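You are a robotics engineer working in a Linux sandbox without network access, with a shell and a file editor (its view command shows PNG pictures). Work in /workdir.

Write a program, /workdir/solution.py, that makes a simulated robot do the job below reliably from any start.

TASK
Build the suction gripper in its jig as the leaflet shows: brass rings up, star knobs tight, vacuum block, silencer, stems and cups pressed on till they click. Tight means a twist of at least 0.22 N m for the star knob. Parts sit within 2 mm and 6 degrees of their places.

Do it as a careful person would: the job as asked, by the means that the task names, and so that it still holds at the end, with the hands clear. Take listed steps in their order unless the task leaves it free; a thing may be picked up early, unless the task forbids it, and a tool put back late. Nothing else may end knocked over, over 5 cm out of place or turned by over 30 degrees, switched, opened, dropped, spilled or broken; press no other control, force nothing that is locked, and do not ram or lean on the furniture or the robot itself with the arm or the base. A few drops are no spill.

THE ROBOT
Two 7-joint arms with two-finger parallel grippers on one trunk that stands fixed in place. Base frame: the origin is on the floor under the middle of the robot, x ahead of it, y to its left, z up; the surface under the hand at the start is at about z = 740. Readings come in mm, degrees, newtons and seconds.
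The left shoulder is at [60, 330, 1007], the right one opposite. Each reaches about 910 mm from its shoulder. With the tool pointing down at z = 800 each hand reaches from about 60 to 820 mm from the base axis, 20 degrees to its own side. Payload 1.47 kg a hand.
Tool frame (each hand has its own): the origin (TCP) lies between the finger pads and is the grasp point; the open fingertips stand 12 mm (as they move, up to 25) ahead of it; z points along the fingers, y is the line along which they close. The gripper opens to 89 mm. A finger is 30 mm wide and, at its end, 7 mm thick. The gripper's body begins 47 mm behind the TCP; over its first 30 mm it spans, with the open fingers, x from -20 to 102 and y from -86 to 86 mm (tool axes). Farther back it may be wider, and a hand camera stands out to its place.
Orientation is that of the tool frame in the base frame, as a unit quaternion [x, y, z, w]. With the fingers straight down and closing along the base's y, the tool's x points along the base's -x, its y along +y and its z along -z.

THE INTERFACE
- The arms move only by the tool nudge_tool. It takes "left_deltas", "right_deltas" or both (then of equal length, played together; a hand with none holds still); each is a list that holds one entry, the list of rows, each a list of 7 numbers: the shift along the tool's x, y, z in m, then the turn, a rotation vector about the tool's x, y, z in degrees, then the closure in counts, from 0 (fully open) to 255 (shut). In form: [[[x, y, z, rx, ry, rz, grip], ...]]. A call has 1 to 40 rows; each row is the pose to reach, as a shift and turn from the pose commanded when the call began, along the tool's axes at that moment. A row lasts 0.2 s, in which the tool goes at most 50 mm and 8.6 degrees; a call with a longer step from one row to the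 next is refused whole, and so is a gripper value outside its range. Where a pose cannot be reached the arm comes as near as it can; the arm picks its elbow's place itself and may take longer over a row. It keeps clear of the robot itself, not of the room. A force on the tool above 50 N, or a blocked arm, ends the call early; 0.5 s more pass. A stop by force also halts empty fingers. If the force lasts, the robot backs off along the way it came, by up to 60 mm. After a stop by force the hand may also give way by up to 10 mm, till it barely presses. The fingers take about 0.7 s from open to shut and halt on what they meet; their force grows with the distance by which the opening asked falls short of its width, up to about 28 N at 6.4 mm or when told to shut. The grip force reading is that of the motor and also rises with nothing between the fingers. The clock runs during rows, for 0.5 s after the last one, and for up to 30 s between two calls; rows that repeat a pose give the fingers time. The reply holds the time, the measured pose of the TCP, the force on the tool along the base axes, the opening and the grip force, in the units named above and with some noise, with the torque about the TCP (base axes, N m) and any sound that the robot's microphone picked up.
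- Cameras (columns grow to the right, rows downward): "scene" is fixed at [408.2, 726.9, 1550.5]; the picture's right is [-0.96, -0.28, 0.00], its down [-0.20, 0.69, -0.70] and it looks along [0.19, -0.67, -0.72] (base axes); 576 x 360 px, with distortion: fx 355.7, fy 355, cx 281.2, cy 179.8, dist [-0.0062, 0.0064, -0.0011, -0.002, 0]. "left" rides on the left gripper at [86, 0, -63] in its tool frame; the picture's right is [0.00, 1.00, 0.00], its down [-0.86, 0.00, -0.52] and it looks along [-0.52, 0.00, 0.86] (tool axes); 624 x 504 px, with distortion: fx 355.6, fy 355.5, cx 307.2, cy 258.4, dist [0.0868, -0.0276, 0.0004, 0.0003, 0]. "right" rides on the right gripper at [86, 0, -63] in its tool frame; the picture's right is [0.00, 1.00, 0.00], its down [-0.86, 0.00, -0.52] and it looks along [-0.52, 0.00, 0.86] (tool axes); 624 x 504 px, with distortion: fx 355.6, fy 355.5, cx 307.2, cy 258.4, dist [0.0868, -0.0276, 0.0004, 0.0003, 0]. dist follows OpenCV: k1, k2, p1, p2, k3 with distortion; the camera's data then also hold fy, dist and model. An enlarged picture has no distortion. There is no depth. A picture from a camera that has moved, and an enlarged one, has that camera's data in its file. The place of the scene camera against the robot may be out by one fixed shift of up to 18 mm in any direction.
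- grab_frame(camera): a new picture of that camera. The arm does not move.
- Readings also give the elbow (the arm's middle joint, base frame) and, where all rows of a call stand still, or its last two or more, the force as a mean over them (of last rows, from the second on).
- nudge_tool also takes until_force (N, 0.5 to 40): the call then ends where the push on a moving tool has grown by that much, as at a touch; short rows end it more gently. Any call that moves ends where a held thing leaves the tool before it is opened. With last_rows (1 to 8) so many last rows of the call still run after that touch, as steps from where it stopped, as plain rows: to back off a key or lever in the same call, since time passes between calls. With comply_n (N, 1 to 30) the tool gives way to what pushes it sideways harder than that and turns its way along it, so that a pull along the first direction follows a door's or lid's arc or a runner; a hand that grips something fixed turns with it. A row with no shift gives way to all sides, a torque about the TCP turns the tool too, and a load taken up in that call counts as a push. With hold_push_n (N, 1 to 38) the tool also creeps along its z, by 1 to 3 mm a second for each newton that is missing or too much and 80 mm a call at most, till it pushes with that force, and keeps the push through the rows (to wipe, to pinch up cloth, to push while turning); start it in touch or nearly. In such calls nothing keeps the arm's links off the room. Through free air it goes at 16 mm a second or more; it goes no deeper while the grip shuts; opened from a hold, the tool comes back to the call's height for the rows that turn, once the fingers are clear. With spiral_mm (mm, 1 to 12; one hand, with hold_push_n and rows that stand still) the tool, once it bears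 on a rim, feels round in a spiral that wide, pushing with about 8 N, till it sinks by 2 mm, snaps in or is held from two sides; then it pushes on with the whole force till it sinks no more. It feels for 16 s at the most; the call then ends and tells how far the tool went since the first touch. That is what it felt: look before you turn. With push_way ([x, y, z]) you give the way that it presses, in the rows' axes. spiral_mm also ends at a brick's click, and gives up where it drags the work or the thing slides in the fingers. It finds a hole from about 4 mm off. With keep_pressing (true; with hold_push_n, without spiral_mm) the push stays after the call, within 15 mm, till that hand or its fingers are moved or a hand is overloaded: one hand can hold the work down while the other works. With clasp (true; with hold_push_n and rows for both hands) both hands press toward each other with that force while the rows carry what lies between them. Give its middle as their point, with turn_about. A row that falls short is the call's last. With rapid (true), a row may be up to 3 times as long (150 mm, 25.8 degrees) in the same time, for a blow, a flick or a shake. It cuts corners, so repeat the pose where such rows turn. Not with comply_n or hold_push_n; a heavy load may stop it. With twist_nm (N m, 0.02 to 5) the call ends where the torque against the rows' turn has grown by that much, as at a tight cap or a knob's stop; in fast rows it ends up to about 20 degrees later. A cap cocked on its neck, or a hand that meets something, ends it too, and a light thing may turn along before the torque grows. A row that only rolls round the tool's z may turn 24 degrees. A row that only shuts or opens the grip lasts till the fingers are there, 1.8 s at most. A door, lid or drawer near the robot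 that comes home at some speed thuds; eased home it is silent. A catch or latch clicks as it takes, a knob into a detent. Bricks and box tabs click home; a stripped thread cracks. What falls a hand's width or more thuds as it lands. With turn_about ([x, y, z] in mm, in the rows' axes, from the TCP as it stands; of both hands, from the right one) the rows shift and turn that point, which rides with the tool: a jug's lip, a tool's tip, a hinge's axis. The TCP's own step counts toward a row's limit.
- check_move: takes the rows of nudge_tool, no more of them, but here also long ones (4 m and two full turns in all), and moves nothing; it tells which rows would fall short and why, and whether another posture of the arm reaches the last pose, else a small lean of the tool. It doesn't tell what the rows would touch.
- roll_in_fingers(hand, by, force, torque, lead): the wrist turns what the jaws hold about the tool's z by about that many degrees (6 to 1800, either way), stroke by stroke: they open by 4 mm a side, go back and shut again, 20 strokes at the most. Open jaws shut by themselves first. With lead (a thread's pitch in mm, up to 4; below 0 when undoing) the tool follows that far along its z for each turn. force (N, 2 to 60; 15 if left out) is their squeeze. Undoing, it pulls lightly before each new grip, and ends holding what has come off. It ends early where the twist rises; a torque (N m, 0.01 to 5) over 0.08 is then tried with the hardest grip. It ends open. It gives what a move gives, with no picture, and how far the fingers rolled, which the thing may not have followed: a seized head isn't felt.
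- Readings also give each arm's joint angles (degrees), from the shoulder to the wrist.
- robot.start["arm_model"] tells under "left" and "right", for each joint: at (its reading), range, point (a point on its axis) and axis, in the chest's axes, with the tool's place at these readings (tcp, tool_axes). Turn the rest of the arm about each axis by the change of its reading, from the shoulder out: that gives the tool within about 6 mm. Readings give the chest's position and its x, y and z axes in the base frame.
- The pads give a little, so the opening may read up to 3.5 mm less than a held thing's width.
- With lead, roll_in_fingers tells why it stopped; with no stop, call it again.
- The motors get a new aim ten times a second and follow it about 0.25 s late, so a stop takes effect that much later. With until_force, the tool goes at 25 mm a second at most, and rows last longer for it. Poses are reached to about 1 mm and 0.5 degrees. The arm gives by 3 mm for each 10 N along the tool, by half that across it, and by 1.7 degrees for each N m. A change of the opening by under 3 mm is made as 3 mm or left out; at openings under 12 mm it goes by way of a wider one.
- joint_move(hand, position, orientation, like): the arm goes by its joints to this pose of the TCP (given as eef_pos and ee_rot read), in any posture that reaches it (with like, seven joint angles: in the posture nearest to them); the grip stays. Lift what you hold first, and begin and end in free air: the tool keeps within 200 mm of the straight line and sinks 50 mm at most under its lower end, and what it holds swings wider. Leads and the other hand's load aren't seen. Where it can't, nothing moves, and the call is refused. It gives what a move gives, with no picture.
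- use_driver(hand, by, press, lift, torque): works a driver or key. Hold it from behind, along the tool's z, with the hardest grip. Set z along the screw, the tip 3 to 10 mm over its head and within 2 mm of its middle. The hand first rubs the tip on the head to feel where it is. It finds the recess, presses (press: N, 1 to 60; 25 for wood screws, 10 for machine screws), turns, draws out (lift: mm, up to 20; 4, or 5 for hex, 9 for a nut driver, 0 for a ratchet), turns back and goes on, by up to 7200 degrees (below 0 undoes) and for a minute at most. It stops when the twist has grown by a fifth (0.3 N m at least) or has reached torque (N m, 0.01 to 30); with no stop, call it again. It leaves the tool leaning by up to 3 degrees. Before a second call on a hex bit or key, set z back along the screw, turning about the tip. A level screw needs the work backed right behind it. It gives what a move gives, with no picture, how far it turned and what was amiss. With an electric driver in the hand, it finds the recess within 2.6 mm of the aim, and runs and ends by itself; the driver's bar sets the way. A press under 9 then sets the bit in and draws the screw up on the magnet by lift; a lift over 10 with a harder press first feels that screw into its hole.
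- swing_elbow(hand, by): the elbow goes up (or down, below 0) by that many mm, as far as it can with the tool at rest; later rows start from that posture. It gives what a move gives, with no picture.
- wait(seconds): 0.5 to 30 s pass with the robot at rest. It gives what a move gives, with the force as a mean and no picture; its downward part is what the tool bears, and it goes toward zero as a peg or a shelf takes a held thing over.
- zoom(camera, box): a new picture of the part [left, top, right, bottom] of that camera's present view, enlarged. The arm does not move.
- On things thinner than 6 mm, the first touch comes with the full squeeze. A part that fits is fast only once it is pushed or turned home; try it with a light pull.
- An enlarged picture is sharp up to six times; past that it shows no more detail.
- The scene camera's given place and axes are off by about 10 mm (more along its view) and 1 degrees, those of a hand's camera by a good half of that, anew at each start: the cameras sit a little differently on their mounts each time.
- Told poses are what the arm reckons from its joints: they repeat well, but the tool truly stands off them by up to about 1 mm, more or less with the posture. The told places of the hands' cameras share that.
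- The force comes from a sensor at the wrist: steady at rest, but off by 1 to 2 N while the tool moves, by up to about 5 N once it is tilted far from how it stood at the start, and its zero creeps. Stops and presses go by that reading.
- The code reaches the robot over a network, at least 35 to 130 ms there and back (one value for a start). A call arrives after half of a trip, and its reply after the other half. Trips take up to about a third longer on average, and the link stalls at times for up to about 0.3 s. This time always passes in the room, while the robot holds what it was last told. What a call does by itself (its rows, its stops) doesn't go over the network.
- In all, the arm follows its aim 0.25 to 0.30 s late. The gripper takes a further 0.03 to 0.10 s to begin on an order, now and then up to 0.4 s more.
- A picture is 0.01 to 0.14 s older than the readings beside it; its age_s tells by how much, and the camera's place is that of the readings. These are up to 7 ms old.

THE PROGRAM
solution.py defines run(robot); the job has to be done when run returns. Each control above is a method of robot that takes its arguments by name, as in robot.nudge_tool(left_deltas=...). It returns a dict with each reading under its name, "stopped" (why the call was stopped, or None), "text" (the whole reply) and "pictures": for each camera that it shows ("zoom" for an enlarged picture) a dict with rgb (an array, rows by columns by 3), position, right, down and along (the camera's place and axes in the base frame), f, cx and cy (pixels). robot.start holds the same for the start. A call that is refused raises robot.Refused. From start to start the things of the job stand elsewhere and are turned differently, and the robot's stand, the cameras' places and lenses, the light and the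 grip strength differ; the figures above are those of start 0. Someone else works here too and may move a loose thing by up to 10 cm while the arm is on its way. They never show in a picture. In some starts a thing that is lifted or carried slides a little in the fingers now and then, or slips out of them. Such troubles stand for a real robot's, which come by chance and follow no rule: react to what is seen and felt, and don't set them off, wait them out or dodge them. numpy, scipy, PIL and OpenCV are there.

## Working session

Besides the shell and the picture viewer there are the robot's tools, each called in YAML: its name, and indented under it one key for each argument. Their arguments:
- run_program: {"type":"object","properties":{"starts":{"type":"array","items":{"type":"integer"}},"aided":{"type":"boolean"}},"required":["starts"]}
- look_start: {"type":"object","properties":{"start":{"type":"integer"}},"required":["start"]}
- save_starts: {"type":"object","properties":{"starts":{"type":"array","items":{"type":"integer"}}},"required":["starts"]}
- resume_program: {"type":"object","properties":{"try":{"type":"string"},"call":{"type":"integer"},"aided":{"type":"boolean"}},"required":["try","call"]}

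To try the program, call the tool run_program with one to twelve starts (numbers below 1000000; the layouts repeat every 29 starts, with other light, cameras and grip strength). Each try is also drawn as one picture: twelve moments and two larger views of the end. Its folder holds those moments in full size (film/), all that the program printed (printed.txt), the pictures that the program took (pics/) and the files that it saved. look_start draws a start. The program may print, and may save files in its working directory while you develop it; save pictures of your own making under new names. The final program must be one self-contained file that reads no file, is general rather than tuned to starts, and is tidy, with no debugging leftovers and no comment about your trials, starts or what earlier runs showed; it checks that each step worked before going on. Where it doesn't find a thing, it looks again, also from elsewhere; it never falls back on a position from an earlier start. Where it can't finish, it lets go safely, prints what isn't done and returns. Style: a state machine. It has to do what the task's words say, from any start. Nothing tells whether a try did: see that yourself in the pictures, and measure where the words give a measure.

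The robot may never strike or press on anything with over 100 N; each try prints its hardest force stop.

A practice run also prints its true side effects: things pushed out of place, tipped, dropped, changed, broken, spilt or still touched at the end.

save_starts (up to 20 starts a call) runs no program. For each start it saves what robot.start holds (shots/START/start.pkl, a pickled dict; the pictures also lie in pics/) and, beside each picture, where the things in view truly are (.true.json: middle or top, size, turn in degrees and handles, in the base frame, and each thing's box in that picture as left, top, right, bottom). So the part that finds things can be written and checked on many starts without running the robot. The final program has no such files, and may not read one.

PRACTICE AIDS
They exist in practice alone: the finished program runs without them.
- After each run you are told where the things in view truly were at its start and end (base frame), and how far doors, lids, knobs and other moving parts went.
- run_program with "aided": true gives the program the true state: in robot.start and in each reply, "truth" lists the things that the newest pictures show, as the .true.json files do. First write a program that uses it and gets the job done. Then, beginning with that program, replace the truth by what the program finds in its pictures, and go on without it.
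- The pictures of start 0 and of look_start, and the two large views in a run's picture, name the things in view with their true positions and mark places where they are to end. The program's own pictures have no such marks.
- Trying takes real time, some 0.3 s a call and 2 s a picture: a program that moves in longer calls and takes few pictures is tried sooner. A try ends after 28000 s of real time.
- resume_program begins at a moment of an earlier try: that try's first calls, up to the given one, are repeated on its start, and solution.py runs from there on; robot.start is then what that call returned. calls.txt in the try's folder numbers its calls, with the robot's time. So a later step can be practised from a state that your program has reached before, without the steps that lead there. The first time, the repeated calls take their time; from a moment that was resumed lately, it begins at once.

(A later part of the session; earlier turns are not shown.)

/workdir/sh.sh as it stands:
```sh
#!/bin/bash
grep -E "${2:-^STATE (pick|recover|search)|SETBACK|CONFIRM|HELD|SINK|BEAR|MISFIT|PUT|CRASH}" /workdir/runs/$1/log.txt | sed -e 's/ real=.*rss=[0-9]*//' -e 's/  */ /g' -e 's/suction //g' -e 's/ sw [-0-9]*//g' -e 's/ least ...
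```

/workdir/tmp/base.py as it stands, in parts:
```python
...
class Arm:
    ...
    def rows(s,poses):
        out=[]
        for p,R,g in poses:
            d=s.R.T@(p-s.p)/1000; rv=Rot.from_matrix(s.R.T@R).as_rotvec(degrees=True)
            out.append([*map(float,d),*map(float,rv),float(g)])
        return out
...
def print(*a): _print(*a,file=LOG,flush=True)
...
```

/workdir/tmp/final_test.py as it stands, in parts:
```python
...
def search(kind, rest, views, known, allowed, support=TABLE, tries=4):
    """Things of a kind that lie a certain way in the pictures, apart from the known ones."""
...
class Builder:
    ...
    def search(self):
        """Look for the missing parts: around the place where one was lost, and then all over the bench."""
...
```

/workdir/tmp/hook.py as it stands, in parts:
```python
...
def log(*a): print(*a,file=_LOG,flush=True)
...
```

run_program:
  starts: [51,52,53,54,55,56,57]

```text
start 51: the program ran to its end; ended at 1153 s after 593 calls; force stops 0; side effects: none; picture: runs/049_start51/film.png
truly, at the start (base frame, mm): main beam middle [343.0, 380.0, 769.0], turned -100.0 degrees; cross arm middle [560.0, 470.0, 746.0], turned -88.0 degrees; cross arm middle [486.0, 339.0, 746.0], turned -84.0 degrees; cup stem middle [362.0, -57.0, 749.0], turned 6.0 degrees; suction cup middle [359.0, 99.0, 751.0], turned -59.0 degrees; cup stem middle [635.0, -57.0, 749.0], turned 128.0 degrees; suction cup middle [763.0, -188.0, 751.0], turned 34.0 degrees; star knob middle [599.0, 235.0, 751.0], turned -13.0 degrees; cup stem middle [447.0, -270.0, 749.0], turned -140.0 degrees; suction cup middle [381.0, -142.0, 751.0], turned -166.0 degrees; cup stem middle [482.0, -402.0, 749.0], turned -88.0 degrees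; suction cup middle [513.0, -190.0, 751.0], turned -70.0 degrees; star knob middle [610.0, 402.0, 751.0], turned 113.0 degrees; vacuum block middle [687.0, -156.0, 752.0], turned -170.0 degrees; silencer middle [324.0, 6.0, 748.0], turned -131.0 degrees
truly, at the end (base frame, mm): main beam middle [520.0, 50.0, 783.0], turned -91.0 degrees; cross arm middle [521.0, 135.0, 796.0], turned -90.0 degrees; cross arm middle [519.0, -35.0, 796.0], turned -90.0 degrees; cup stem middle [589.0, -35.0, 815.0], turned -86.0 degrees; suction cup middle [591.0, 135.0, 842.0], turned -60.0 degrees; cup stem middle [591.0, 135.0, 815.0], turned 65.0 degrees; suction cup middle [451.0, 136.0, 842.0], turned 35.0 degrees; star knob middle [519.0, -35.0, 813.0], turned -45.0 degrees; cup stem middle [449.0, -35.0, 815.0], turned 146.0 degrees; suction cup middle [449.0, -35.0, 842.0], turned -166.0 degrees; cup stem middle [451.0, 136.0, 815.0], turned 166.0 degrees; suction cup middle [589.0, -35.0, 842.0], turned -71.0 degrees; star knob middle [521.0, 135.0, 813.0], turned 66.0 degrees; vacuum block middle [520.0, 50.0, 802.0], turned 89.0 degrees; silencer middle [520.0, 50.0, 823.0], turned 164.0 degrees
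The suction gripper is built.

start 52: the program ran to its end; ended at 1913 s after 415 calls; force stops 1, the hardest at 50 N; side effects: none; picture: runs/049_start52/film.png
truly, at the start (base frame, mm): main beam middle [640.0, 344.0, 769.0], turned 87.0 degrees; cross arm middle [580.0, 41.0, 746.0], turned 10.0 degrees; cross arm middle [329.0, 124.0, 746.0], turned -153.0 degrees; cup stem middle [263.0, -84.0, 749.0], turned -169.0 degrees; suction cup middle [359.0, -35.0, 751.0], turned -71.0 degrees; cup stem middle [642.0, -331.0, 749.0], turned -23.0 degrees; suction cup middle [618.0, -128.0, 751.0], turned -61.0 degrees; star knob middle [492.0, 236.0, 751.0], turned 72.0 degrees; cup stem middle [307.0, -313.0, 749.0], turned -125.0 degrees; suction cup middle [369.0, -343.0, 751.0], turned 13.0 degrees; cup stem middle [299.0, -171.0, 749.0], turned -132.0 degrees; suction cup middle [550.0, -101.0, 751.0], turned -82.0 degrees; star knob middle [513.0, 177.0, 751.0], turned 87.0 degrees; vacuum block middle [385.0, -247.0, 752.0], turned 104.0 degrees; silencer middle [529.0, -149.0, 748.0], turned -125.0 degrees
truly, at the end (base frame, mm): main beam middle [470.0, 1.0, 793.0], turned -89.0 degrees; cross arm middle [472.0, -85.0, 797.0], turned 90.0 degrees; cross arm middle [591.0, 251.0, 746.0], turned 90.0 degrees; cup stem middle [642.0, -331.0, 749.0], turned -23.0 degrees; suction cup middle [618.0, -128.0, 751.0], turned -61.0 degrees; star knob middle [472.0, 221.0, 751.0], turned 30.0 degrees; cup stem middle [307.0, -313.0, 749.0], turned -125.0 degrees; suction cup middle [369.0, -343.0, 751.0], turned 13.0 degrees; suction cup middle [593.0, -198.0, 751.0], turned -83.0 degrees; star knob middle [472.0, -86.0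, 814.0], turned 27.0 degrees; vacuum block middle [385.0, -247.0, 752.0], turned 104.0 degrees; silencer middle [442.0, -198.0, 748.0], turned 180.0 degrees
Not done: main beam, cross arm, star knob, vacuum block, silencer, cup stem, cup stem, cup stem, cup stem, suction cup, suction cup, suction cup, suction cup

start 53: the program ran to its end; ended at 1057 s after 460 calls; force stops 0; side effects: tg beam on the floor; tg beam is still touched; picture: runs/049_start53/film.png
truly, at the start (base frame, mm): main beam middle [419.0, 104.0, 769.0], turned -86.0 degrees; cross arm middle [727.0, 6.0, 746.0], turned -1.0 degrees; cross arm middle [522.0, 216.0, 746.0], turned -171.0 degrees; cup stem middle [603.0, -242.0, 749.0], turned 127.0 degrees; suction cup middle [735.0, -121.0, 751.0], turned -160.0 degrees; cup stem middle [543.0, -380.0, 749.0], turned -122.0 degrees; suction cup middle [630.0, -446.0, 751.0], turned -36.0 degrees; star knob middle [662.0, 180.0, 751.0], turned -180.0 degrees; cup stem middle [452.0, -295.0, 749.0], turned -160.0 degrees; suction cup middle [721.0, -448.0, 751.0], turned 145.0 degrees; cup stem middle [410.0, -163.0, 749.0], turned -173.0 degrees; suction cup middle [548.0, -536.0, 751.0], turned -53.0 degrees; star knob middle [562.0, 389.0, 751.0], turned 47.0 degrees; vacuum block middle [740.0, -264.0, 752.0], turned 107.0 degrees; silencer middle [724.0, -212.0, 748.0], turned 178.0 degrees
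truly, at the end (base frame, mm): main beam middle [191.0, 122.0, 84.0], turned -148.0 degrees; cross arm middle [727.0, 6.0, 746.0], turned -1.0 degrees; cross arm middle [522.0, 216.0, 746.0], turned -171.0 degrees; cup stem middle [603.0, -242.0, 749.0], turned 127.0 degrees; suction cup middle [735.0, -121.0, 751.0], turned -160.0 degrees; cup stem middle [543.0, -380.0, 749.0], turned -122.0 degrees; suction cup middle [630.0, -446.0, 751.0], turned -36.0 degrees; star knob middle [662.0, 180.0, 751.0], turned -180.0 degrees; cup stem middle [452.0, -295.0, 749.0], turned -160.0 degrees; suction cup middle [721.0, -448.0, 751.0], turned 145.0 degrees; cup stem middle [410.0, -163.0, 749.0], turned -173.0 degrees; suction cup middle [548.0, -536.0, 751.0], turned -53.0 degrees; star knob middle [562.0, 389.0, 751.0], turned 47.0 degrees; vacuum block middle [740.0, -264.0, 752.0], turned 107.0 degrees; silencer middle [724.0, -212.0, 748.0], turned 178.0 degrees
Not done: main beam, cross arm, cross arm, star knob, star knob, vacuum block, silencer, cup stem, cup stem, cup stem, cup stem, suction cup, suction cup, suction cup, suction cup

start 54: the program ran to its end; ended at 1295 s after 654 calls; force stops 0; side effects: none; picture: runs/049_start54/film.png
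truly, at the start (base frame, mm): main beam middle [440.0, 259.0, 769.0], turned 86.0 degrees; cross arm middle [423.0, 39.0, 746.0], turned 178.0 degrees; cross arm middle [681.0, -62.0, 746.0], turned -176.0 degrees; cup stem middle [599.0, 100.0, 749.0], turned 95.0 degrees; suction cup middle [753.0, -342.0, 751.0], turned -51.0 degrees; cup stem middle [485.0, -113.0, 749.0], turned -138.0 degrees; suction cup middle [387.0, -269.0, 751.0], turned 51.0 degrees; star knob middle [366.0, 247.0, 751.0], turned -160.0 degrees; cup stem middle [515.0, -247.0, 749.0], turned 61.0 degrees; suction cup middle [490.0, -365.0, 751.0], turned -83.0 degrees; cup stem middle [408.0, -129.0, 749.0], turned 162.0 degrees; suction cup middle [390.0, -440.0, 751.0], turned 33.0 degrees; star knob middle [566.0, 242.0, 751.0], turned 132.0 degrees; vacuum block middle [485.0, -508.0, 752.0], turned 67.0 degrees; silencer middle [587.0, -375.0, 748.0], turned 47.0 degrees
truly, at the end (base frame, mm): main beam middle [570.0, -50.0, 783.0], turned 89.0 degrees; cross arm middle [571.0, 35.0, 796.0], turned 90.0 degrees; cross arm middle [569.0, -135.0, 796.0], turned 90.0 degrees; cup stem middle [501.0, 36.0, 815.0], turned 147.0 degrees; suction cup middle [639.0, -135.0, 842.0], turned -51.0 degrees; cup stem middle [639.0, -135.0, 815.0], turned -79.0 degrees; suction cup middle [641.0, 34.0, 842.0], turned 80.0 degrees; star knob middle [569.0, -135.0, 813.0], turned 132.0 degrees; cup stem middle [499.0, -135.0, 815.0], turned 119.0 degrees; suction cup middle [499.0, -135.0, 842.0], turned -84.0 degrees; cup stem middle [641.0, 34.0, 815.0], turned 101.0 degrees; suction cup middle [501.0, 36.0, 842.0], turned 33.0 degrees; star knob middle [571.0, 35.0, 813.0], turned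 71.0 degrees; vacuum block middle [570.0, -50.0, 802.0], turned -90.0 degrees; silencer middle [570.0, -50.0, 823.0], turned 165.0 degrees
The suction gripper is built.

start 55: the program ran to its end; ended at 1223 s after 633 calls; force stops 0; side effects: none; picture: runs/049_start55/film.png
truly, at the start (base frame, mm): main beam middle [438.0, 126.0, 769.0], turned -121.0 degrees; cross arm middle [669.0, 117.0, 746.0], turned -139.0 degrees; cross arm middle [693.0, 279.0, 746.0], turned -136.0 degrees; cup stem middle [708.0, -35.0, 749.0], turned -51.0 degrees; suction cup middle [371.0, -295.0, 751.0], turned -144.0 degrees; cup stem middle [703.0, -213.0, 749.0], turned 177.0 degrees; suction cup middle [426.0, -364.0, 751.0], turned 158.0 degrees; star knob middle [566.0, 181.0, 751.0], turned -10.0 degrees; cup stem middle [589.0, -282.0, 749.0], turned -28.0 degrees; suction cup middle [529.0, -330.0, 751.0], turned 22.0 degrees; cup stem middle [571.0, -396.0, 749.0], turned -63.0 degrees; suction cup middle [396.0, -73.0, 751.0], turned 33.0 degrees; star knob middle [511.0, 282.0, 751.0], turned 170.0 degrees; vacuum block middle [734.0, -301.0, 752.0], turned -120.0 degrees; silencer middle [715.0, -481.0, 748.0], turned 8.0 degrees
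truly, at the end (base frame, mm): main beam middle [570.0, -50.0, 783.0], turned -90.0 degrees; cross arm middle [569.0, -135.0, 796.0], turned -90.0 degrees; cross arm middle [570.0, 35.0, 796.0], turned 90.0 degrees; cup stem middle [499.0, -135.0, 815.0], turned 120.0 degrees; suction cup middle [499.0, -135.0, 842.0], turned -145.0 degrees; cup stem middle [639.0, -135.0, 815.0], turned -88.0 degrees; suction cup middle [500.0, 35.0, 842.0], turned 159.0 degrees; star knob middle [570.0, -135.0, 813.0], turned -48.0 degrees; cup stem middle [500.0, 35.0, 815.0], turned 130.0 degrees; suction cup middle [639.0, -135.0, 842.0], turned 24.0 degrees; cup stem middle [640.0, 35.0, 815.0], turned -75.0 degrees; suction cup middle [640.0, 35.0, 842.0], turned 33.0 degrees; star knob middle [571.0, 35.0, 813.0], turned 130.0 degrees; vacuum block middle [570.0, -50.0, 802.0], turned 90.0 degrees; silencer middle [570.0, -50.0, 823.0], turned 165.0 degrees
The suction gripper is built.

start 56: the program ran to its end; ended at 1193 s after 598 calls; force stops 0; side effects: none; picture: runs/049_start56/film.png
truly, at the start (base frame, mm): main beam middle [427.0, 136.0, 769.0], turned -8.0 degrees; cross arm middle [619.0, 381.0, 746.0], turned -177.0 degrees; cross arm middle [503.0, 427.0, 746.0], turned 177.0 degrees; cup stem middle [604.0, -306.0, 749.0], turned -36.0 degrees; suction cup middle [522.0, -250.0, 751.0], turned -155.0 degrees; cup stem middle [458.0, -324.0, 749.0], turned 168.0 degrees; suction cup middle [665.0, -361.0, 751.0], turned -57.0 degrees; star knob middle [337.0, 277.0, 751.0], turned 118.0 degrees; cup stem middle [654.0, 106.0, 749.0], turned 153.0 degrees; suction cup middle [638.0, -139.0, 751.0], turned -169.0 degrees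; cup stem middle [430.0, -450.0, 749.0], turned -31.0 degrees; suction cup middle [510.0, -175.0, 751.0], turned -130.0 degrees; star knob middle [363.0, 393.0, 751.0], turned 58.0 degrees; vacuum block middle [408.0, -237.0, 752.0], turned 113.0 degrees; silencer middle [331.0, -57.0, 748.0], turned 122.0 degrees
truly, at the end (base frame, mm): main beam middle [520.0, 0.0, 783.0], turned -90.0 degrees; cross arm middle [519.0, -85.0, 796.0], turned -90.0 degrees; cross arm middle [521.0, 85.0, 796.0], turned -90.0 degrees; cup stem middle [451.0, 86.0, 815.0], turned -132.0 degrees; suction cup middle [449.0, -85.0, 842.0], turned -155.0 degrees; cup stem middle [589.0, -85.0, 815.0], turned -101.0 degrees; suction cup middle [451.0, 86.0, 842.0], turned -57.0 degrees; star knob middle [520.0, -85.0, 813.0], turned 74.0 degrees; cup stem middle [591.0, 85.0, 815.0], turned 63.0 degrees; suction cup middle [589.0, -85.0, 842.0], turned -170.0 degrees; cup stem middle [449.0, -85.0, 815.0], turned 108.0 degrees; suction cup middle [591.0, 85.0, 842.0], turned -116.0 degrees; star knob middle [521.0, 85.0, 813.0], turned 6.0 degrees; vacuum block middle [520.0, 0.0, 802.0], turned 90.0 degrees; silencer middle [520.0, 0.0, 823.0], turned 165.0 degrees
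The suction gripper is built.

start 57: the program ran to its end; ended at 1221 s after 619 calls; force stops 0; side effects: none; picture: runs/049_start57/film.png
truly, at the start (base frame, mm): main beam middle [384.0, 155.0, 769.0], turned 86.0 degrees; cross arm middle [646.0, 285.0, 746.0], turned -111.0 degrees; cross arm middle [642.0, 529.0, 746.0], turned -174.0 degrees; cup stem middle [579.0, -177.0, 749.0], turned -95.0 degrees; suction cup middle [704.0, 33.0, 751.0], turned 74.0 degrees; cup stem middle [484.0, -217.0, 749.0], turned 168.0 degrees; suction cup middle [370.0, -6.0, 751.0], turned 166.0 degrees; star knob middle [628.0, 388.0, 751.0], turned -76.0 degrees; cup stem middle [727.0, -230.0, 749.0], turned -168.0 degrees; suction cup middle [645.0, 98.0, 751.0], turned -1.0 degrees; cup stem middle [419.0, -95.0, 749.0], turned -165.0 degrees; suction cup middle [491.0, -334.0, 751.0], turned -10.0 degrees; star knob middle [682.0, 165.0, 751.0], turned 87.0 degrees; vacuum block middle [479.0, -88.0, 752.0], turned -122.0 degrees; silencer middle [687.0, -98.0, 748.0], turned -1.0 degrees
truly, at the end (base frame, mm): main beam middle [570.0, 50.0, 783.0], turned 90.0 degrees; cross arm middle [570.0, -35.0, 796.0], turned 90.0 degrees; cross arm middle [571.0, 135.0, 796.0], turned 90.0 degrees; cup stem middle [501.0, 135.0, 815.0], turned 162.0 degrees; suction cup middle [641.0, 135.0, 842.0], turned 75.0 degrees; cup stem middle [641.0, 135.0, 815.0], turned 90.0 degrees; suction cup middle [640.0, -35.0, 842.0], turned 167.0 degrees; star knob middle [571.0, 135.0, 813.0], turned -108.0 degrees; cup stem middle [500.0, -35.0, 815.0], turned -75.0 degrees; suction cup middle [501.0, 135.0, 842.0], turned -1.0 degrees; cup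 stem middle [640.0, -35.0, 815.0], turned -93.0 degrees; suction cup middle [500.0, -35.0, 842.0], turned -10.0 degrees; star knob middle [569.0, -35.0, 813.0], turned 75.0 degrees; vacuum block middle [570.0, 50.0, 802.0], turned -90.0 degrees; silencer middle [570.0, 50.0, 823.0], turned 165.0 degrees
The suction gripper is built.
```

```bash
cd /workdir && ./dg.sh 049 2>&1 | cut -c1-260; python3 tmp/tu.py runs/049_* | paste -sd' ' | sed 's/ \(0[0-9][0-9]_start\)/\n\1/g' | cut -c1-120
```

```text
049_start51 finish t=1149.8 call 592 real=1553 cpu=105 rss=392 
   ev 
   h -0.3 0.0 -0.3 0.4 0.1 0.0 0.0 -1.7 -0.4 -0.3 -1.2 -0.8 0.2 -0.1 0.1  | N 28 28 14 14 16 16 21 28 22 21
049_start52 finish t=1881.1 call 414 real=11511 cpu=9839 rss=389 
   ev T:cup@77 T:silencer@91 [silencer@91 the fingers met something on their way t] S@99 T:silencer@103 [arm@116 EMPTY] S@126 FORCE@193 [knob@217 a part has left its seat] S@227 [arm@247 a part has left its seat] S@257 S@265 S@282 S@308 S@312 S@336 S@353 S@376
   h XXXX0.4 -0.7 0.5 -0.6  | N 
049_start53 finish t=1051.7 call 459 real=1581 cpu=543 rss=382 
   ev [beam@42 DROP] heard:thud S@52 {main beam: 1} S@107 {main beam: 1} S@165 {main beam: 1} S@223 {main beam: 1} S@282 {main beam: 1} S@342 {main beam: 1} S@401 {main beam: 1}
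   h  | N 
049_start54 finish t=1292.0 call 653 real=1708 cpu=122 rss=392 
   ev T:stem@62 T:stem@414 T:stem@419
   h 0.5 -0.3 -0.0 -0.5 0.6 X-0.8 -0.3 -0.5 -0.5 -0.8 -0.5 -0.8 -0.3 -1.6 0.1  | N 31 22 14 19 25 22 18 29 s5! 29 32
049_start55 finish t=1218.6 call 632 real=1631 cpu=118 rss=374 
   ev T:stem@401
   h -0.1 -1.6 -0.5 0.3 0.7 -0.3 XX0.7 -0.6 -0.3 -0.8 -0.5 0.3 0.7 -0.3 -0.2  | N 29 17 25 18 20 19 28 27 28 27
049_start56 finish t=1189.1 call 597 real=1543 cpu=108 rss=379 
   ev T:stem@383 tight:stem@383
   h -0.4 -1.4 -0.6 0.4 -0.2 0.1 -0.0 -0.8 -0.1 -0.8 -1.3 -0.8 0.2 -0.4 0.0  | N 32 18 14 17 19 15 21 19 18 19
049_start57 finish t=1216.8 call 618 real=1643 cpu=137 rss=374 
   ev [beam@42 DROP] S@52
   h -0.3 -1.3 -0.1 -0.0 0.2 X0.3 0.2 -0.6 -0.9 -0.5 -0.3 -0.2 -0.4 -0.9 0.1  | N 16 16 11 18 19 26 25 25 31 29
049_start51 tilt 1 jig [520.7  50.5] 0.18 q 0.94 rigid [0.  0.1] -0.62       worst 1.6
049_start52 undone
049_start53 undone
049_start54 tilt 0 jig [569.5 -48.9] 0.16 q 0.94 rigid [ 0.2 -0. ] -0.53       worst 1.4
049_start55 tilt 0 jig [569.8 -49.1] 0.06 q 0.94 rigid [ 0.1 -0.3] -0.30       worst 1.2
049_start56 tilt 0 jig [519.9  -0.5] 0.14 q 0.96 rigid [0.3 0.1] -0.37       worst 1.2
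049_start57 tilt 0 jig [569.2  51.7] 0.21 q 0.96 rigid [ 0.1 -0.1] -0.19       worst 0.9
```

```bash
cd /workdir && awk '/STATE pick/{f=1} f' runs/049_start53/log.txt | head -20 | cut -c1-260; echo; awk '/STATE pick/{f=1} f' runs/049_start57/log.txt | head -18 | cut -c1-260;  grep "STATE pick" runs/049_start57/log.txt | sed -n 2p | cut -c1-200
```

```text
STATE pick t=53.8 call 42 real=202 cpu=49 rss=382 main beam l at [418. 104. 769.] q 0.80 tilt 0 w 25/37 sw 0 cost 0.0 least 1.0 -> seat [620. -49. 754.] tilt 0 op 37 sw 0 cost 0.1
    88.1 #43 l drive [418.1 103.8 851.7] err [ 0.1 -0.6  0.1] F [ 0.6  0.6 -0.1] op 88.8 J [ 16   1  16 136   0  42 126] 
    89.6 #44 l move_fingers [418.4 103.5 851.3] err [ 0.3 -0.8 -0.4] F [0.2 0.4 0. ] op 36.8 J [ 16   2  16 136   0  42 126] 
      view 28 left 
      view 29 left zoom
  CONFIRM main beam  q 0.95 moved 1.2 
    91.3 #47 l grasp [418.9 104.6 836.4] err [-0.2 -0.4 -0.2] F [-0.3  0.5  0.1] op 36.8 J [ 16   4  16 137  -1  40 127] 
    94.4 #48 l grasp [419.4 105.1 781.6] err [ 0.3  0.1 -0. ] F [0.1 0.4 0.4] op 36.8 J [ 17  12  14 138  -6  31 130] 
    95.8 #49 l move_fingers [419.6 105.  782.2] err [ 0.4 -0.   0.6] F [-1.5  1.4  3.3] op 24.8 J [ 17  12  14 138  -6  31 130] 
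    97.5 #50 l pick [419.1 104.7 836.7] err [-0.2 -0.3 -0.1] F [-0.4  0.5 -0.5] op 0.0 J [ 17   4  16 137  -1  40 127] stopped in row 5 (left hand): the held thing left the tool; the commanded pose is now the measured one
SETBACK Dropped('a part slipped out of the fingers')
STATE recover t=97.5 call 50 real=226 cpu=49 rss=382 Dropped('a part slipped out of the fingers')
  MISFIT main beam [253.2  40.5   0.2   3.6]
    98.7 #51 l move_fingers [419.1 104.8 836.6] err [ 0.   0.1 -0.1] F [-0.3  0.4 -0.3] op 12.0 J [ 17   4  16 137  -1  40 127] heard: thud
    100.4 #52 l recover [419.1 104.9 877.2] err [0.  0.2 0.5] F [0.1 0.6 0.1] op 12.0 J [ 16  -1  16 134   1  47 125] 
STATE search t=100.4 call 52 real=228 cpu=49 rss=382 
    103.1 #53 l drive [ 418.7   64.4 1001.1] err [-0.4  0.7 -0.5] F [-0.5  0.7  0.1] op 12.0 J [ 47  12   1  97 -20  95 141] 
      view 30 left 
      view 31 left zoom
  CONFIRM cross arm  q 0.92 moved 1.6 

STATE pick t=50.8 call 42 real=201 cpu=51 rss=374 main beam l at [382. 156. 769.] q 0.95 tilt 0 w 25/37 sw 0 cost 0.0 least 1.0 -> seat [569.  52. 754.] tilt 0 op 37 sw 0 cost 0.1
    85.6 #43 l drive [382.2 155.6 852.1] err [0.3 0.  0.4] F [0.2 0.3 0.2] op 88.8 J [ 23  -9   5 148   2  41 113] 
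    87.3 #44 l move_fingers [382.2 155.6 852.2] err [0.2 0.  0.4] F [0.2 0.2 0.2] op 37.3 J [ 23  -9   5 148   2  41 113] 
      view 28 left 
      view 29 left zoom
  CONFIRM main beam  q 0.90 moved 1.0 
    88.8 #47 l grasp [383.  155.9 836.5] err [ 0.1  0.2 -0.2] F [-0.1 -0.1  0.1] op 37.3 J [ 23  -6   5 148   1  38 114] 
    91.8 #48 l grasp [382.6 155.9 782.2] err [-0.3  0.2  0.5] F [0.1 0.5 0. ] op 37.3 J [ 23   3   5 150  -1  27 115] 
    93.1 #49 l move_fingers [382.6 155.9 782.3] err [-0.2  0.1  0.5] F [0.2 0.1 0.1] op 25.1 J [ 23   3   5 150  -1  27 115] 
    94.8 #50 l pick [382.9 156.2 837.3] err [0.1 0.4 0.3] F [0.2 0.1 0. ] op 0.0 J [ 23  -7   6 148   1  38 114] stopped in row 5 (left hand): the held thing left the tool; the commanded pose is now the measured one
SETBACK Dropped('a part slipped out of the fingers')
STATE recover t=94.8 call 50 real=225 cpu=51 rss=374 Dropped('a part slipped out of the fingers')
  MISFIT main beam [213.4  41.1   0.2   3.9]
    96.0 #51 l move_fingers [382.8 156.2 837.3] err [-0.1  0.   0. ] F [-0.1  0.1  0. ] op 11.9 J [ 23  -7   6 148   1  38 114] 
    97.7 #52 l recover [382.5 156.1 877.2] err [-0.4 -0.1 -0.1] F [-0.1  0.   0.1] op 11.9 J [ 23 -12   6 146   2  46 114] 
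STATE search t=97.7 call 52 real=227 cpu=51 rss=374 
    99.5 #53 l drive [ 383.1  115.1 1001.4] err [ 0.2  0.1 -0.2] F [-0.1 -0.1  0.3] op 11.9 J [ 44   0   3 112 -21  91 141] 
      view 30 left 
STATE pick t=99.5 call 56 real=242 cpu=59 rss=374 main beam l at [390. 156. 769.] q 0.84 tilt 0 w 25/37 sw 0 cost 0.0 least 1.0 -> seat [569.  52. 754.] tilt 0 op 37 sw 0 cost 0.1
```

```bash
cd /workdir && grep -E "STATE|SETBACK|MISFIT|SEATED|FOUND|SINK" runs/049_start52/log.txt | cut -c1-200 | sed 's/rss=[0-9]*//' | sed -n '3,95p'
```

```text
STATE search t=50.8 call 42 real=199 cpu=52  
  FOUND {} jig:0.92 beam:0.77 knob:0.96 knob:0.82 lock:0.99  cup:0.84  cup:0.80  cup:0.74  cup:0.72  arm:0.99  arm:0.98 stem:0.76 stem:0.75 stem:0.73 stem:0.72 ncer:0.78 rack:4.25 bin:1.65 flet:2.64
STATE choose t=50.8 call 42 real=199 cpu=52  
STATE pick t=50.8 call 42 real=199 cpu=52  main beam l at [640. 344. 768.] q 0.77 tilt 0 w 25/37 sw 0 cost 0.0 least 1.0 -> seat [470.  -0. 754.] tilt 0 op 37 sw 0 cost 0.1
STATE insert t=93.6 call 50 real=224 cpu=52  
  SINK main beam False  [-0.6 -0.9]
  SINK main beam False  [ 0.5 -1.1]
  SINK main beam False  [-0.3 -0.2]
  SINK main beam False  [0.  0.3]
  SINK main beam True h 0.4 [0.5 0.2]
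STATE inspect t=122.3 call 73 real=256 cpu=53  
  SEATED q 0.94 
  MISFIT main beam [0.4 0.  0.  0.2]
STATE choose t=125.8 call 77 real=261 cpu=53  
STATE pick t=125.8 call 77 real=265 cpu=58  suction cup r at [ 549. -102.  751.] q 0.84 tilt 0 w 30/42 sw 0 cost 0.4 least 1.0 -> SPOT [ 592. -198.  740.] tilt 0 op 42 sw 0 cost 1.6
STATE set_down t=147.5 call 86 real=283 cpu=58  
STATE choose t=154.9 call 91 real=290 cpu=58  
STATE pick t=154.9 call 91 real=295 cpu=61  silencer r at [ 528. -150.  748.] q 0.73 tilt 20 w 16/28 sw 0 cost 4.0 least 1.0 -> SPOT [ 442. -217.  748.] tilt 20 op 28 sw 0 cost 1.6
SETBACK Setback('the fingers met something on their way to the part')
STATE recover t=165.9 call 97 real=304 cpu=61  Setback('the fingers met something on their way to the part')
STATE search t=168.8 call 99 real=306 cpu=61  
  FOUND {} beam:0.94 jig:0.92 knob:0.96 knob:0.82 lock:0.94  cup:0.80  cup:0.79  cup:0.62  arm:0.99  arm:0.98 stem:0.76 stem:0.75 stem:0.73 stem:0.72  cup:0.63 ncer:0.88 rack:4.25 bin:1.65 flet:2.64
STATE choose t=173.6 call 103 real=329 cpu=73  
STATE pick t=173.6 call 103 real=331 cpu=75  silencer r at [ 527. -150.  748.] q 0.88 tilt 10 w 16/22 sw 0 cost 4.8 least 1.0 -> SPOT [ 442. -217.  748.] tilt 10 op 28 sw 0 cost 1.5
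STATE set_down t=198.0 call 111 real=345 cpu=75  
STATE choose t=205.9 call 116 real=353 cpu=76  
STATE pick t=205.9 call 116 real=356 cpu=78  cross arm l at [581.  41. 746.] q 0.98 tilt 0 w 25/37 sw 0 cost 0.0 least 1.0 -> seat [469. -85. 790.] tilt 0 op 37 sw 0 cost 1.0
SETBACK Setback('the fingers did not close on the part as they should')
STATE recover t=223.6 call 124 real=370 cpu=79  Setback('the fingers did not close on the part as they should')
STATE search t=226.6 call 126 real=373 cpu=79  
  FOUND {} beam:0.94 jig:0.92 knob:0.96 knob:0.82 lock:0.94  cup:0.80  cup:0.79  cup:0.68  arm:0.99 stem:0.76 stem:0.75 stem:0.73 stem:0.72  cup:0.59 ncer:0.00  arm:0.96 rack:4.25 bin:1.65 flet:2.64
STATE choose t=232.0 call 130 real=395 cpu=91  
STATE pick t=232.0 call 130 real=397 cpu=93  cross arm r at [628. -19. 746.] q 0.96 tilt 0 w 25/37 sw 0 cost 0.0 least 1.0 -> seat [469. -85. 790.] tilt 0 op 37 sw 0 cost 1.0
STATE insert t=263.6 call 139 real=412 cpu=94  
  SINK cross arm True h -0.7 [ 0.3 -0. ]
STATE inspect t=275.2 call 147 real=425 cpu=94  
  SEATED q 0.94 
  MISFIT cross arm [0.2 0.  0.  0.1]
STATE choose t=280.7 call 151 real=431 cpu=95  
STATE pick t=280.7 call 151 real=433 cpu=97  cross arm r at [328. 125. 746.] q 0.99 tilt 0 w 25/37 sw 0 cost 0.0 least 1.0 -> seat [470.  85. 790.] tilt 0 op 37 sw 0 cost 1.0
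STATE insert t=294.8 call 159 real=443 cpu=97  
  SINK cross arm True h 0.5 [-0.  -0.1]
STATE inspect t=308.6 call 167 real=457 cpu=99  
  SEATED q 0.96 
  MISFIT cross arm [0.2 0.  0.  0.1]
STATE choose t=312.0 call 171 real=462 cpu=99  
STATE pick t=312.0 call 171 real=463 cpu=100  star knob l at [513. 177. 751.] q 0.82 tilt 0 w 38/50 sw 0 cost 0.0 least 1.0 -> seat [469. -85. 809.] tilt 0 op 50 sw 0 cost 0.0
STATE insert t=331.7 call 180 real=478 cpu=101  
  SINK star knob True h -0.6 [-0.3 -0.3]
STATE inspect t=347.9 call 189 real=499 cpu=102  
  SEATED q 0.97 
  MISFIT star knob [0.1 7.3 0.  0. ]
STATE fasten t=353.0 call 193 real=504 cpu=102  
STATE inspect t=535.8 call 206 real=727 cpu=102  
  SEATED q 0.99 
  MISFIT star knob [1.6 0.6 5.4 0. ]
STATE choose t=537.1 call 209 real=730 cpu=103  
STATE pick t=537.1 call 209 real=730 cpu=103  star knob l at [492. 238. 751.] q 0.73 tilt 0 w 38/50 sw 0 cost 0.0 least 1.0 -> seat [469.  85. 809.] tilt 0 op 50 sw 0 cost 0.0
STATE insert t=549.1 call 217 real=740 cpu=103  
SETBACK Setback('a part has left its seat')
STATE recover t=553.5 call 221 real=746 cpu=104  Setback('a part has left its seat')
STATE set_down t=555.8 call 222 real=748 cpu=104  
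STATE search t=563.3 call 227 real=754 cpu=104  
  FOUND {} knob:0.99  arm:0.96  arm:0.94 beam:0.94 jig:0.92 lock:0.94  cup:0.80  cup:0.79  cup:0.68 stem:0.76 stem:0.75 stem:0.73 stem:0.72  cup:0.59 ncer:0.00 knob:1.00 rack:4.25 bin:1.65 flet:2.64
STATE choose t=567.8 call 231 real=764 cpu=108  
STATE inspect t=567.8 call 231 real=764 cpu=108  
  SEATED q 0.54 
  MISFIT cross arm [ 2.9 10.7  9.8  2.8]
STATE choose t=577.4 call 235 real=769 cpu=109  
STATE pick t=577.4 call 235 real=772 cpu=111  cross arm l at [469.  85. 807.] q 0.54 tilt 12 w 25/37 sw 0 cost 0.5 least 1.0 -> seat [467.  86. 790.] tilt 3 op 37 sw 0 cost 0.3
STATE choose t=583.8 call 239 real=782 cpu=116  
STATE pick t=583.8 call 239 real=784 cpu=119  cross arm l at [469.  85. 814.] q 0.94 tilt 6 w 25/37 sw 0 cost 0.0 least 1.0 -> seat [467.  86. 790.] tilt 0 op 37 sw 0 cost 1.0
STATE insert t=601.8 call 247 real=799 cpu=119  
SETBACK Setback('a part has left its seat')
STATE recover t=604.3 call 251 real=804 cpu=119  Setback('a part has left its seat')
STATE set_down t=606.9 call 252 real=806 cpu=119  
STATE search t=614.5 call 257 real=811 cpu=119  
  FOUND {} knob:0.99  arm:0.94 beam:0.94 jig:0.92 lock:0.94  cup:0.80  cup:0.79  cup:0.68 stem:0.76 stem:0.75 stem:0.73 stem:0.72  cup:0.59 ncer:0.00 knob:0.87  arm:1.00 rack:4.25 bin:1.65 flet:2.64
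STATE choose t=617.6 call 261 real=823 cpu=125  
STATE inspect t=617.6 call 261 real=823 cpu=125  
  SEATED q 0.39 
STATE search t=627.9 call 265 real=830 cpu=125  
  FOUND {} knob:0.99  arm:0.94 jig:0.92 lock:0.94  cup:0.80  cup:0.70  cup:0.73 stem:0.78 stem:0.75 stem:0.73 stem:0.72  cup:0.59 ncer:0.64 knob:0.87  arm:1.00 beam:0.63 rack:4.25 bin:1.65 flet:2.64
STATE choose t=719.6 call 282 real=1036 cpu=239  
STATE search t=719.6 call 282 real=2412 cpu=1550  
  FOUND {} knob:0.99  arm:0.94 jig:0.92 lock:0.94  cup:0.80  cup:0.77  cup:0.75 stem:0.82 stem:0.75 stem:0.73 stem:0.72  cup:0.59 ncer:0.62 knob:0.87  arm:1.00 beam:0.67 rack:4.25 bin:1.65 flet:2.64
STATE choose t=924.2 call 308 real=2785 cpu=1750  
STATE search t=924.2 call 308 real=4340 cpu=3273  
  FOUND {} knob:0.99  arm:0.94 jig:0.92 lock:0.94  cup:0.80  cup:0.79  cup:0.75 stem:0.82 stem:0.75 stem:0.73 stem:0.72  cup:0.59 ncer:0.62 knob:0.87  arm:1.00 beam:0.75 rack:4.25 bin:1.65 flet:2.64
STATE choose t=1013.3 call 312 real=4388 cpu=3291  
STATE search t=1013.3 call 312 real=5721 cpu=4623  
  FOUND {} knob:0.99  arm:0.94 jig:0.92 lock:0.94  cup:0.80  cup:0.72  cup:0.75 stem:0.81 stem:0.75 stem:0.73 stem:0.72  cup:0.59 ncer:0.57 knob:0.87  arm:1.00 beam:0.69 rack:4.25 bin:1.65 flet:2.64
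STATE choose t=1194.0 call 336 real=6047 cpu=4814  
```

View /workdir/runs/049_start52/film.png

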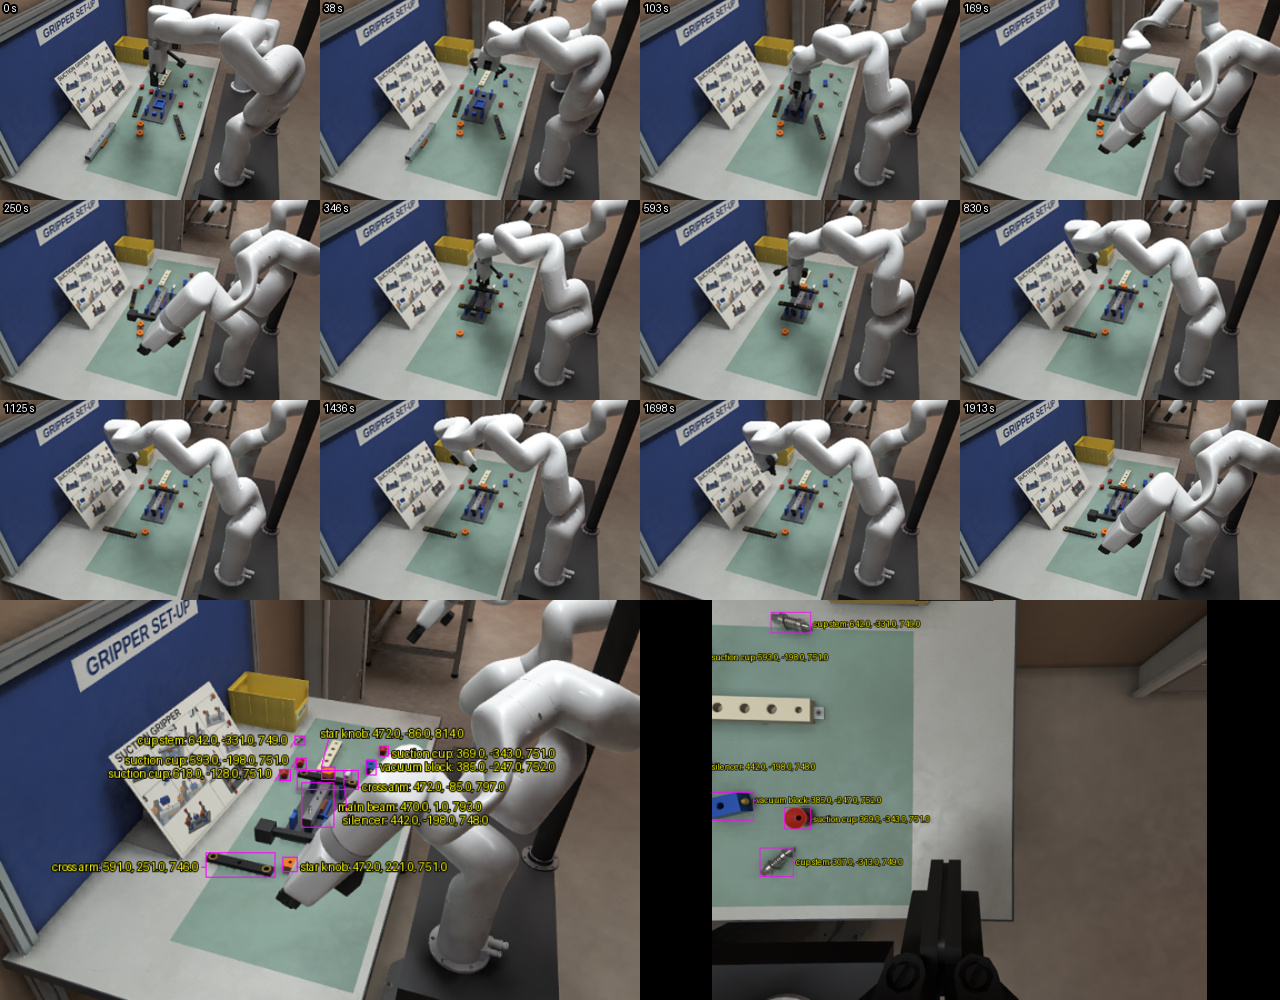

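```bash
cd /workdir && awk '/STATE inspect t=347.9/,/STATE choose t=537.1/' runs/049_start52/log.txt | cut -c1-520; echo; grep -h "screw" runs/049_start5[1456]/log.txt | cut -c1-420 | head -24
```

```text
STATE inspect t=347.9 call 189 real=499 cpu=102 rss=389 
    351.9 #190 l drive [469.4 -84.6 882.5] err [-0.4  0.3 -0.3] F [ 0.2 -0.3  0.3] op 49.6 J [46 26 -1 96  0 58  0] 
    353.0 #191 l move_fingers [469.5 -84.5 882.5] err [-0.2  0.3 -0.2] F [-0.1 -0.3  0.2] op 52.9 J [46 26 -1 96  1 58  0] 
      view 66 left 
      view 67 left zoom
  DRIFT [0.83, 0.8, 0.06, -0.07, -0.05, 0.05] q 0.86 beam [ 0.2  0.4  0.   0.  -0.   0.3]
  SEATED q 0.97 
  MISFIT star knob [0.1 7.3 0.  0. ]
STATE fasten t=353.0 call 193 real=504 cpu=102 rss=389 
    355.1 #194 l screw [470.3 -83.7 861. ] err [-0.1  0.2 -0. ] F [-0.2 -0.4  0.4] op 52.9 J [46 28 -1 98  0 54  0] 
    356.8 #195 l screw [470.2 -83.4 840.9] err [-0.2  0.5 -0.1] F [ 0.  -0.5  0.3] op 52.9 J [46 29 -1 99  0 52  0] 
    399.7 #196 l screw [469.  -84.  839.1]  F [ 0.1 -0.5  0.1] op 54.7 J [  10   37   44   98  -30   56 -162] fingers rolled: 720.0 strokes: 5
    400.8 #197 l screw [471.4 -83.3 839. ] err [ 1.   0.6 -0.1] F [ 0.1 -0.5  0. ] op 54.7 J [  10   38   43   97  -30   57 -162] 
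    453.5 #198 l screw [469.9 -84.5 837.6]  F [ 0.  -0.5  0.3] op 54.7 J [   8   39   46   97  -32   58 -161] fingers rolled: 720.0 strokes: 5
    454.6 #199 l screw [469.9 -84.5 837.6] err [-0.5 -0.6  0. ] F [ 0.1 -0.8  0.1] op 54.7 J [   8   39   46   97  -32   58 -161] 
    506.5 #200 l screw [469.1 -83.8 835.5]  F [ 0.  -0.4 -0.1] op 54.7 J [   6   40   47   98  -33   57 -161] fingers rolled: 720.0 strokes: 5
    507.6 #201 l screw [470.9 -83.3 835.5] err [ 0.5  0.6 -0. ] F [-0.1 -0.5  0. ] op 54.7 J [   8   40   47   97  -34   58 -161] 
    520.0 #202 l screw [473.7 -85.5 837.3]  F [-1.3 -0.5  0.2] op 67.7 J [ 31  30  17  99 -13  50  -9] stopped: the force on the tool passed its limit at 50 N (the readings are from after the stop); the commanded pose is now the measured one fingers rolled: 10.0 strokes: 1
    521.0 #203 l screw [472.  -82.9 836.6] err [ 1.6  1.  -0.7] F [ 0.1 -0.5  0. ] op 68.0 J [ 30  31  17  98 -11  53 -10] 
    533.3 #204 l screw [471.6 -83.8 837.1]  F [ 0.1 -0.2  0.5] op 57.1 J [ 31  31  17  98 -12  53 -11] fingers rolled: 1.0 strokes: 2 stopped: the twist at the wrist rose to the torque asked for
    534.8 #205 l fasten [469.9 -83.9 865.3] err [-0.5  0.  -0.7] F [ 0.  -0.2  0.1] op 57.1 J [33 28 15 98 -9 55  5] 
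    535.8 #206 l fasten [469.3 -84.6 882.3] err [-0.5  0.2 -0.5] F [ 0.  -0.2  0.2] op 57.1 J [33 27 15 96 -8 58  5] 
STATE inspect t=535.8 call 206 real=727 cpu=102 rss=389 
    537.1 #207 l move_fingers [469.3 -84.7 882.5] err [-0.4  0.1 -0.2] F [ 0.1 -0.2  0.1] op 52.0 J [33 27 15 96 -8 58  5] 
      view 68 left 
      view 69 left zoom
  DRIFT [0.77, 0.84, 0.25, 0.36, 0.49, 0.03] q 0.89 beam [ 0.3  0.6  0.   0.  -0.   0.1]
  SEATED q 0.99 
  MISFIT star knob [1.6 0.6 5.4 0. ]
STATE choose t=537.1 call 209 real=730 cpu=103 rss=389 

    186.0 #124 l screw [520.2 -34.1 860. ] err [-0.  -0.2 -0.5] F [-0.7 -0.3  0.2] op 52.9 J [37 28  1 97 -1 55  0] 
    187.7 #125 l screw [520.3 -34.2 840.2] err [ 0.1 -0.3 -0.3] F [-0.5 -0.4  0.1] op 52.9 J [37 30  1 98 -1 52  0] 
    231.0 #126 l screw [519.5 -34.4 839.2]  F [-0.4 -0.5 -0.1] op 55.4 J [   5   37   41   97  -28   57 -162] fingers rolled: 720.0 strokes: 5
    232.1 #127 l screw [519.4 -33.5 839.2] err [-0.8  0.4  0. ] F [-0.4 -0.5  0. ] op 55.4 J [   5   37   41   97  -28   57 -162] 
    284.4 #128 l screw [519.5 -35.  837.6]  F [-0.7 -0.6  0.2] op 55.4 J [   4   39   43   96  -31   58 -161] fingers rolled: 720.0 strokes: 5
    285.4 #129 l screw [519.9 -33.2 837.2] err [-0.3  0.7 -0.4] F [-0.4 -0.6  0.2] op 55.4 J [   3   39   44   97  -31   57 -161] 
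    337.7 #130 l screw [519.6 -34.9 835.3]  F [-0.7 -0.5  0. ] op 56.9 J [   3   39   44   96  -32   58 -160] fingers rolled: 720.0 strokes: 5
    338.8 #131 l screw [519.6 -34.  835.6] err [-0.6 -0.1  0.3] F [-0.8 -0.4  0. ] op 56.9 J [   2   39   45   97  -32   58 -161] 
    360.4 #132 l screw [518.8 -34.  835.9]  F [-0.8 -0.5 -0.1] op 56.2 J [ 26  31  15  98 -11  52 -12] fingers rolled: 10.0 strokes: 2 stopped: the twist at the wrist rose to the torque asked for
    393.4 #158 l screw [520.  136.4 860.8] err [0.5 0.3 0.2] F [-0.6 -0.5 -0.1] op 52.9 J [ 21  13   2 119   0  48   0] 
    395.2 #159 l screw [519.9 136.3 840.9] err [0.4 0.2 0.3] F [-0.8 -0.7 -0.1] op 52.9 J [ 21  15   2 121  -1  44   1] 
    438.7 #160 l screw [520.6 135.8 838.7]  F [-0.9 -0.5  0. ] op 56.5 J [ -16   20   41  120  -18   46 -168] fingers rolled: 720.0 strokes: 5
    439.8 #161 l screw [519.7 135.7 838.4] err [ 0.2 -0.4 -0.3] F [-0.9 -0.5 -0.3] op 56.5 J [ -16   20   41  120  -18   46 -168] 
    491.4 #162 l screw [520.2 135.9 836.3]  F [-0.8 -0.3 -0.6] op 55.4 J [ -17   20   41  120  -18   46 -168] fingers rolled: 720.0 strokes: 5
    492.5 #163 l screw [519.2 136.4 836.3] err [-0.3  0.3  0. ] F [-0.6 -0.5 -0.6] op 55.4 J [ -16   20   41  120  -18   46 -167] 
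    544.8 #164 l screw [522.2 135.  834.6]  F [-0.8 -0.3 -0.5] op 56.5 J [ -16   21   40  120  -19   45 -167] fingers rolled: 720.0 strokes: 5
    545.8 #165 l screw [519.  135.8 834.3] err [-0.5 -0.3 -0.3] F [-0.7 -0.5 -0.3] op 56.5 J [ -16   20   40  120  -18   46 -168] 
    567.6 #166 l screw [520.5 136.6 835.3]  F [-0.8 -0.4 -0.3] op 56.2 J [  8  16  15 121  -6  44 -12] fingers rolled: 10.0 strokes: 2 stopped: the twist at the wrist rose to the torque asked for
    236.4 #140 r screw [ 569.6 -134.8  861.1] err [ 0.1 -0.4  0.4] F [-0.1 -0.1  0.5] op 52.8 J [ 21  21   0 108   0  51   0] 
    238.3 #141 r screw [ 569.6 -134.8  840.7] err [ 0.1 -0.4  0. ] F [-0.2  0.   0.4] op 52.8 J [ 21  23   0 109   0  48   0] 
    281.4 #142 r screw [ 569.6 -134.5  838.4]  F [-0.3  0.   0.5] op 55.3 J [ 46  26 -28 108  16  50 169] fingers rolled: 720.0 strokes: 5
    282.5 #143 r screw [ 569.5 -134.1  838.4] err [0.  0.3 0. ] F [-0.4  0.   0.3] op 55.3 J [ 46  26 -28 108  16  50 170] 
    334.9 #144 r screw [ 568.4 -133.6  836.7]  F [-0.4  0.   0.6] op 56.0 J [ 47  26 -29 108  16  50 170] fingers rolled: 720.0 strokes: 5
    336.0 #145 r screw [ 569.4 -134.2  836.4] err [-0.1  0.2 -0.3] F [-0.4  0.1  0.7] op 56.0 J [ 47  26 -29 109  16  49 170] 
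```

```bash
cd /workdir && python3 - <<'E'
import glob,re,collections
C=collections.Counter(); rows=[]
for f in sorted(glob.glob('runs/0[2-4]*/log.txt')):
    cur=[]
    for l in open(f):
        if 'fingers rolled' in l:
            m=re.search(r'fingers rolled: (\S+) strokes: (\d+)',l); op=float(re.search(r'op (\S+)',l).group(1))
            cur.append((round(float(m.group(1))),int(m.group(2)),'T' if 'rose to the torque' in l else 'F' if 'passed its limit' in l else '',op))
        elif l.startswith('STATE') and cur:
            C[' '.join(f'{a}/{b}{c}' for a,b,c,_ in cur)]+=1; rows.append(cur[-1][3]); cur=[]
for k,v in C.most_common(): print(v,k)
import numpy as np; print(np.percentile(rows,[0,10,50,90,100]))
E
grep -n "roll_in" -A0 runs/049_start52/calls.txt | cut -c1-300 | head -5; ls runs/049_start52/film; ls runs | cut -c1-3 | uniq | tr '\n' ' '
```

```text
42 720/5 720/5 720/5 10/2T
22 720/5 720/5 720/5 11/2T
17 720/5 720/5 720/5 1/2T
11 720/6 720/6 720/6 10/2T
5 720/6 720/5 720/5 10/2T
5 720/5 720/5 720/5 2/2T
3 720/5 720/5 720/5 17/2T
3 720/5 720/5 720/5 9/2T
2 720/6 720/5 720/5 11/2T
2 720/6 720/6 720/6 11/2T
2 720/6 720/6 720/6 1/2T
1 720/5 720/5 720/5 20/2T
1 720/5 720/5 720/5 30/2T
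1 720/5 720/5 720/5 21/2T
1 720/6 720/5 720/5 1/2T
1 720/5 720/5 720/5 113/3T
1 720/6 720/6 720/6 86/3T
1 720/5 720/5 720/5 16/2T
1 720/6 720/5 720/6 10/2T
1 720/6 720/5 720/5 2/2T
1 720/6 720/6 720/5 11/2T
1 720/6 720/6 720/6 20/2T
1 720/6 720/6 720/5 1/2T
1 720/5 720/5 720/5 10/1F 1/2T
[54.7 54.7 56.  56.8 57.1]
196:196 399.7 s roll_in_fingers
--
198:198 453.5 s roll_in_fingers
--
200:200 506.5 s roll_in_fingers
00_0s.png
01_38s.png
02_103s.png
03_169s.png
04_250s.png
05_346s.png
06_593s.png
07_830s.png
08_1125s.png
09_1436s.png
10_1698s.png
11_1913s.png
016 019 020 022 023 024 025 026 027 028 029 030 031 032 033 034 035 036 037 038 039 040 041 042 043 044 045 046 047 048 049 
```

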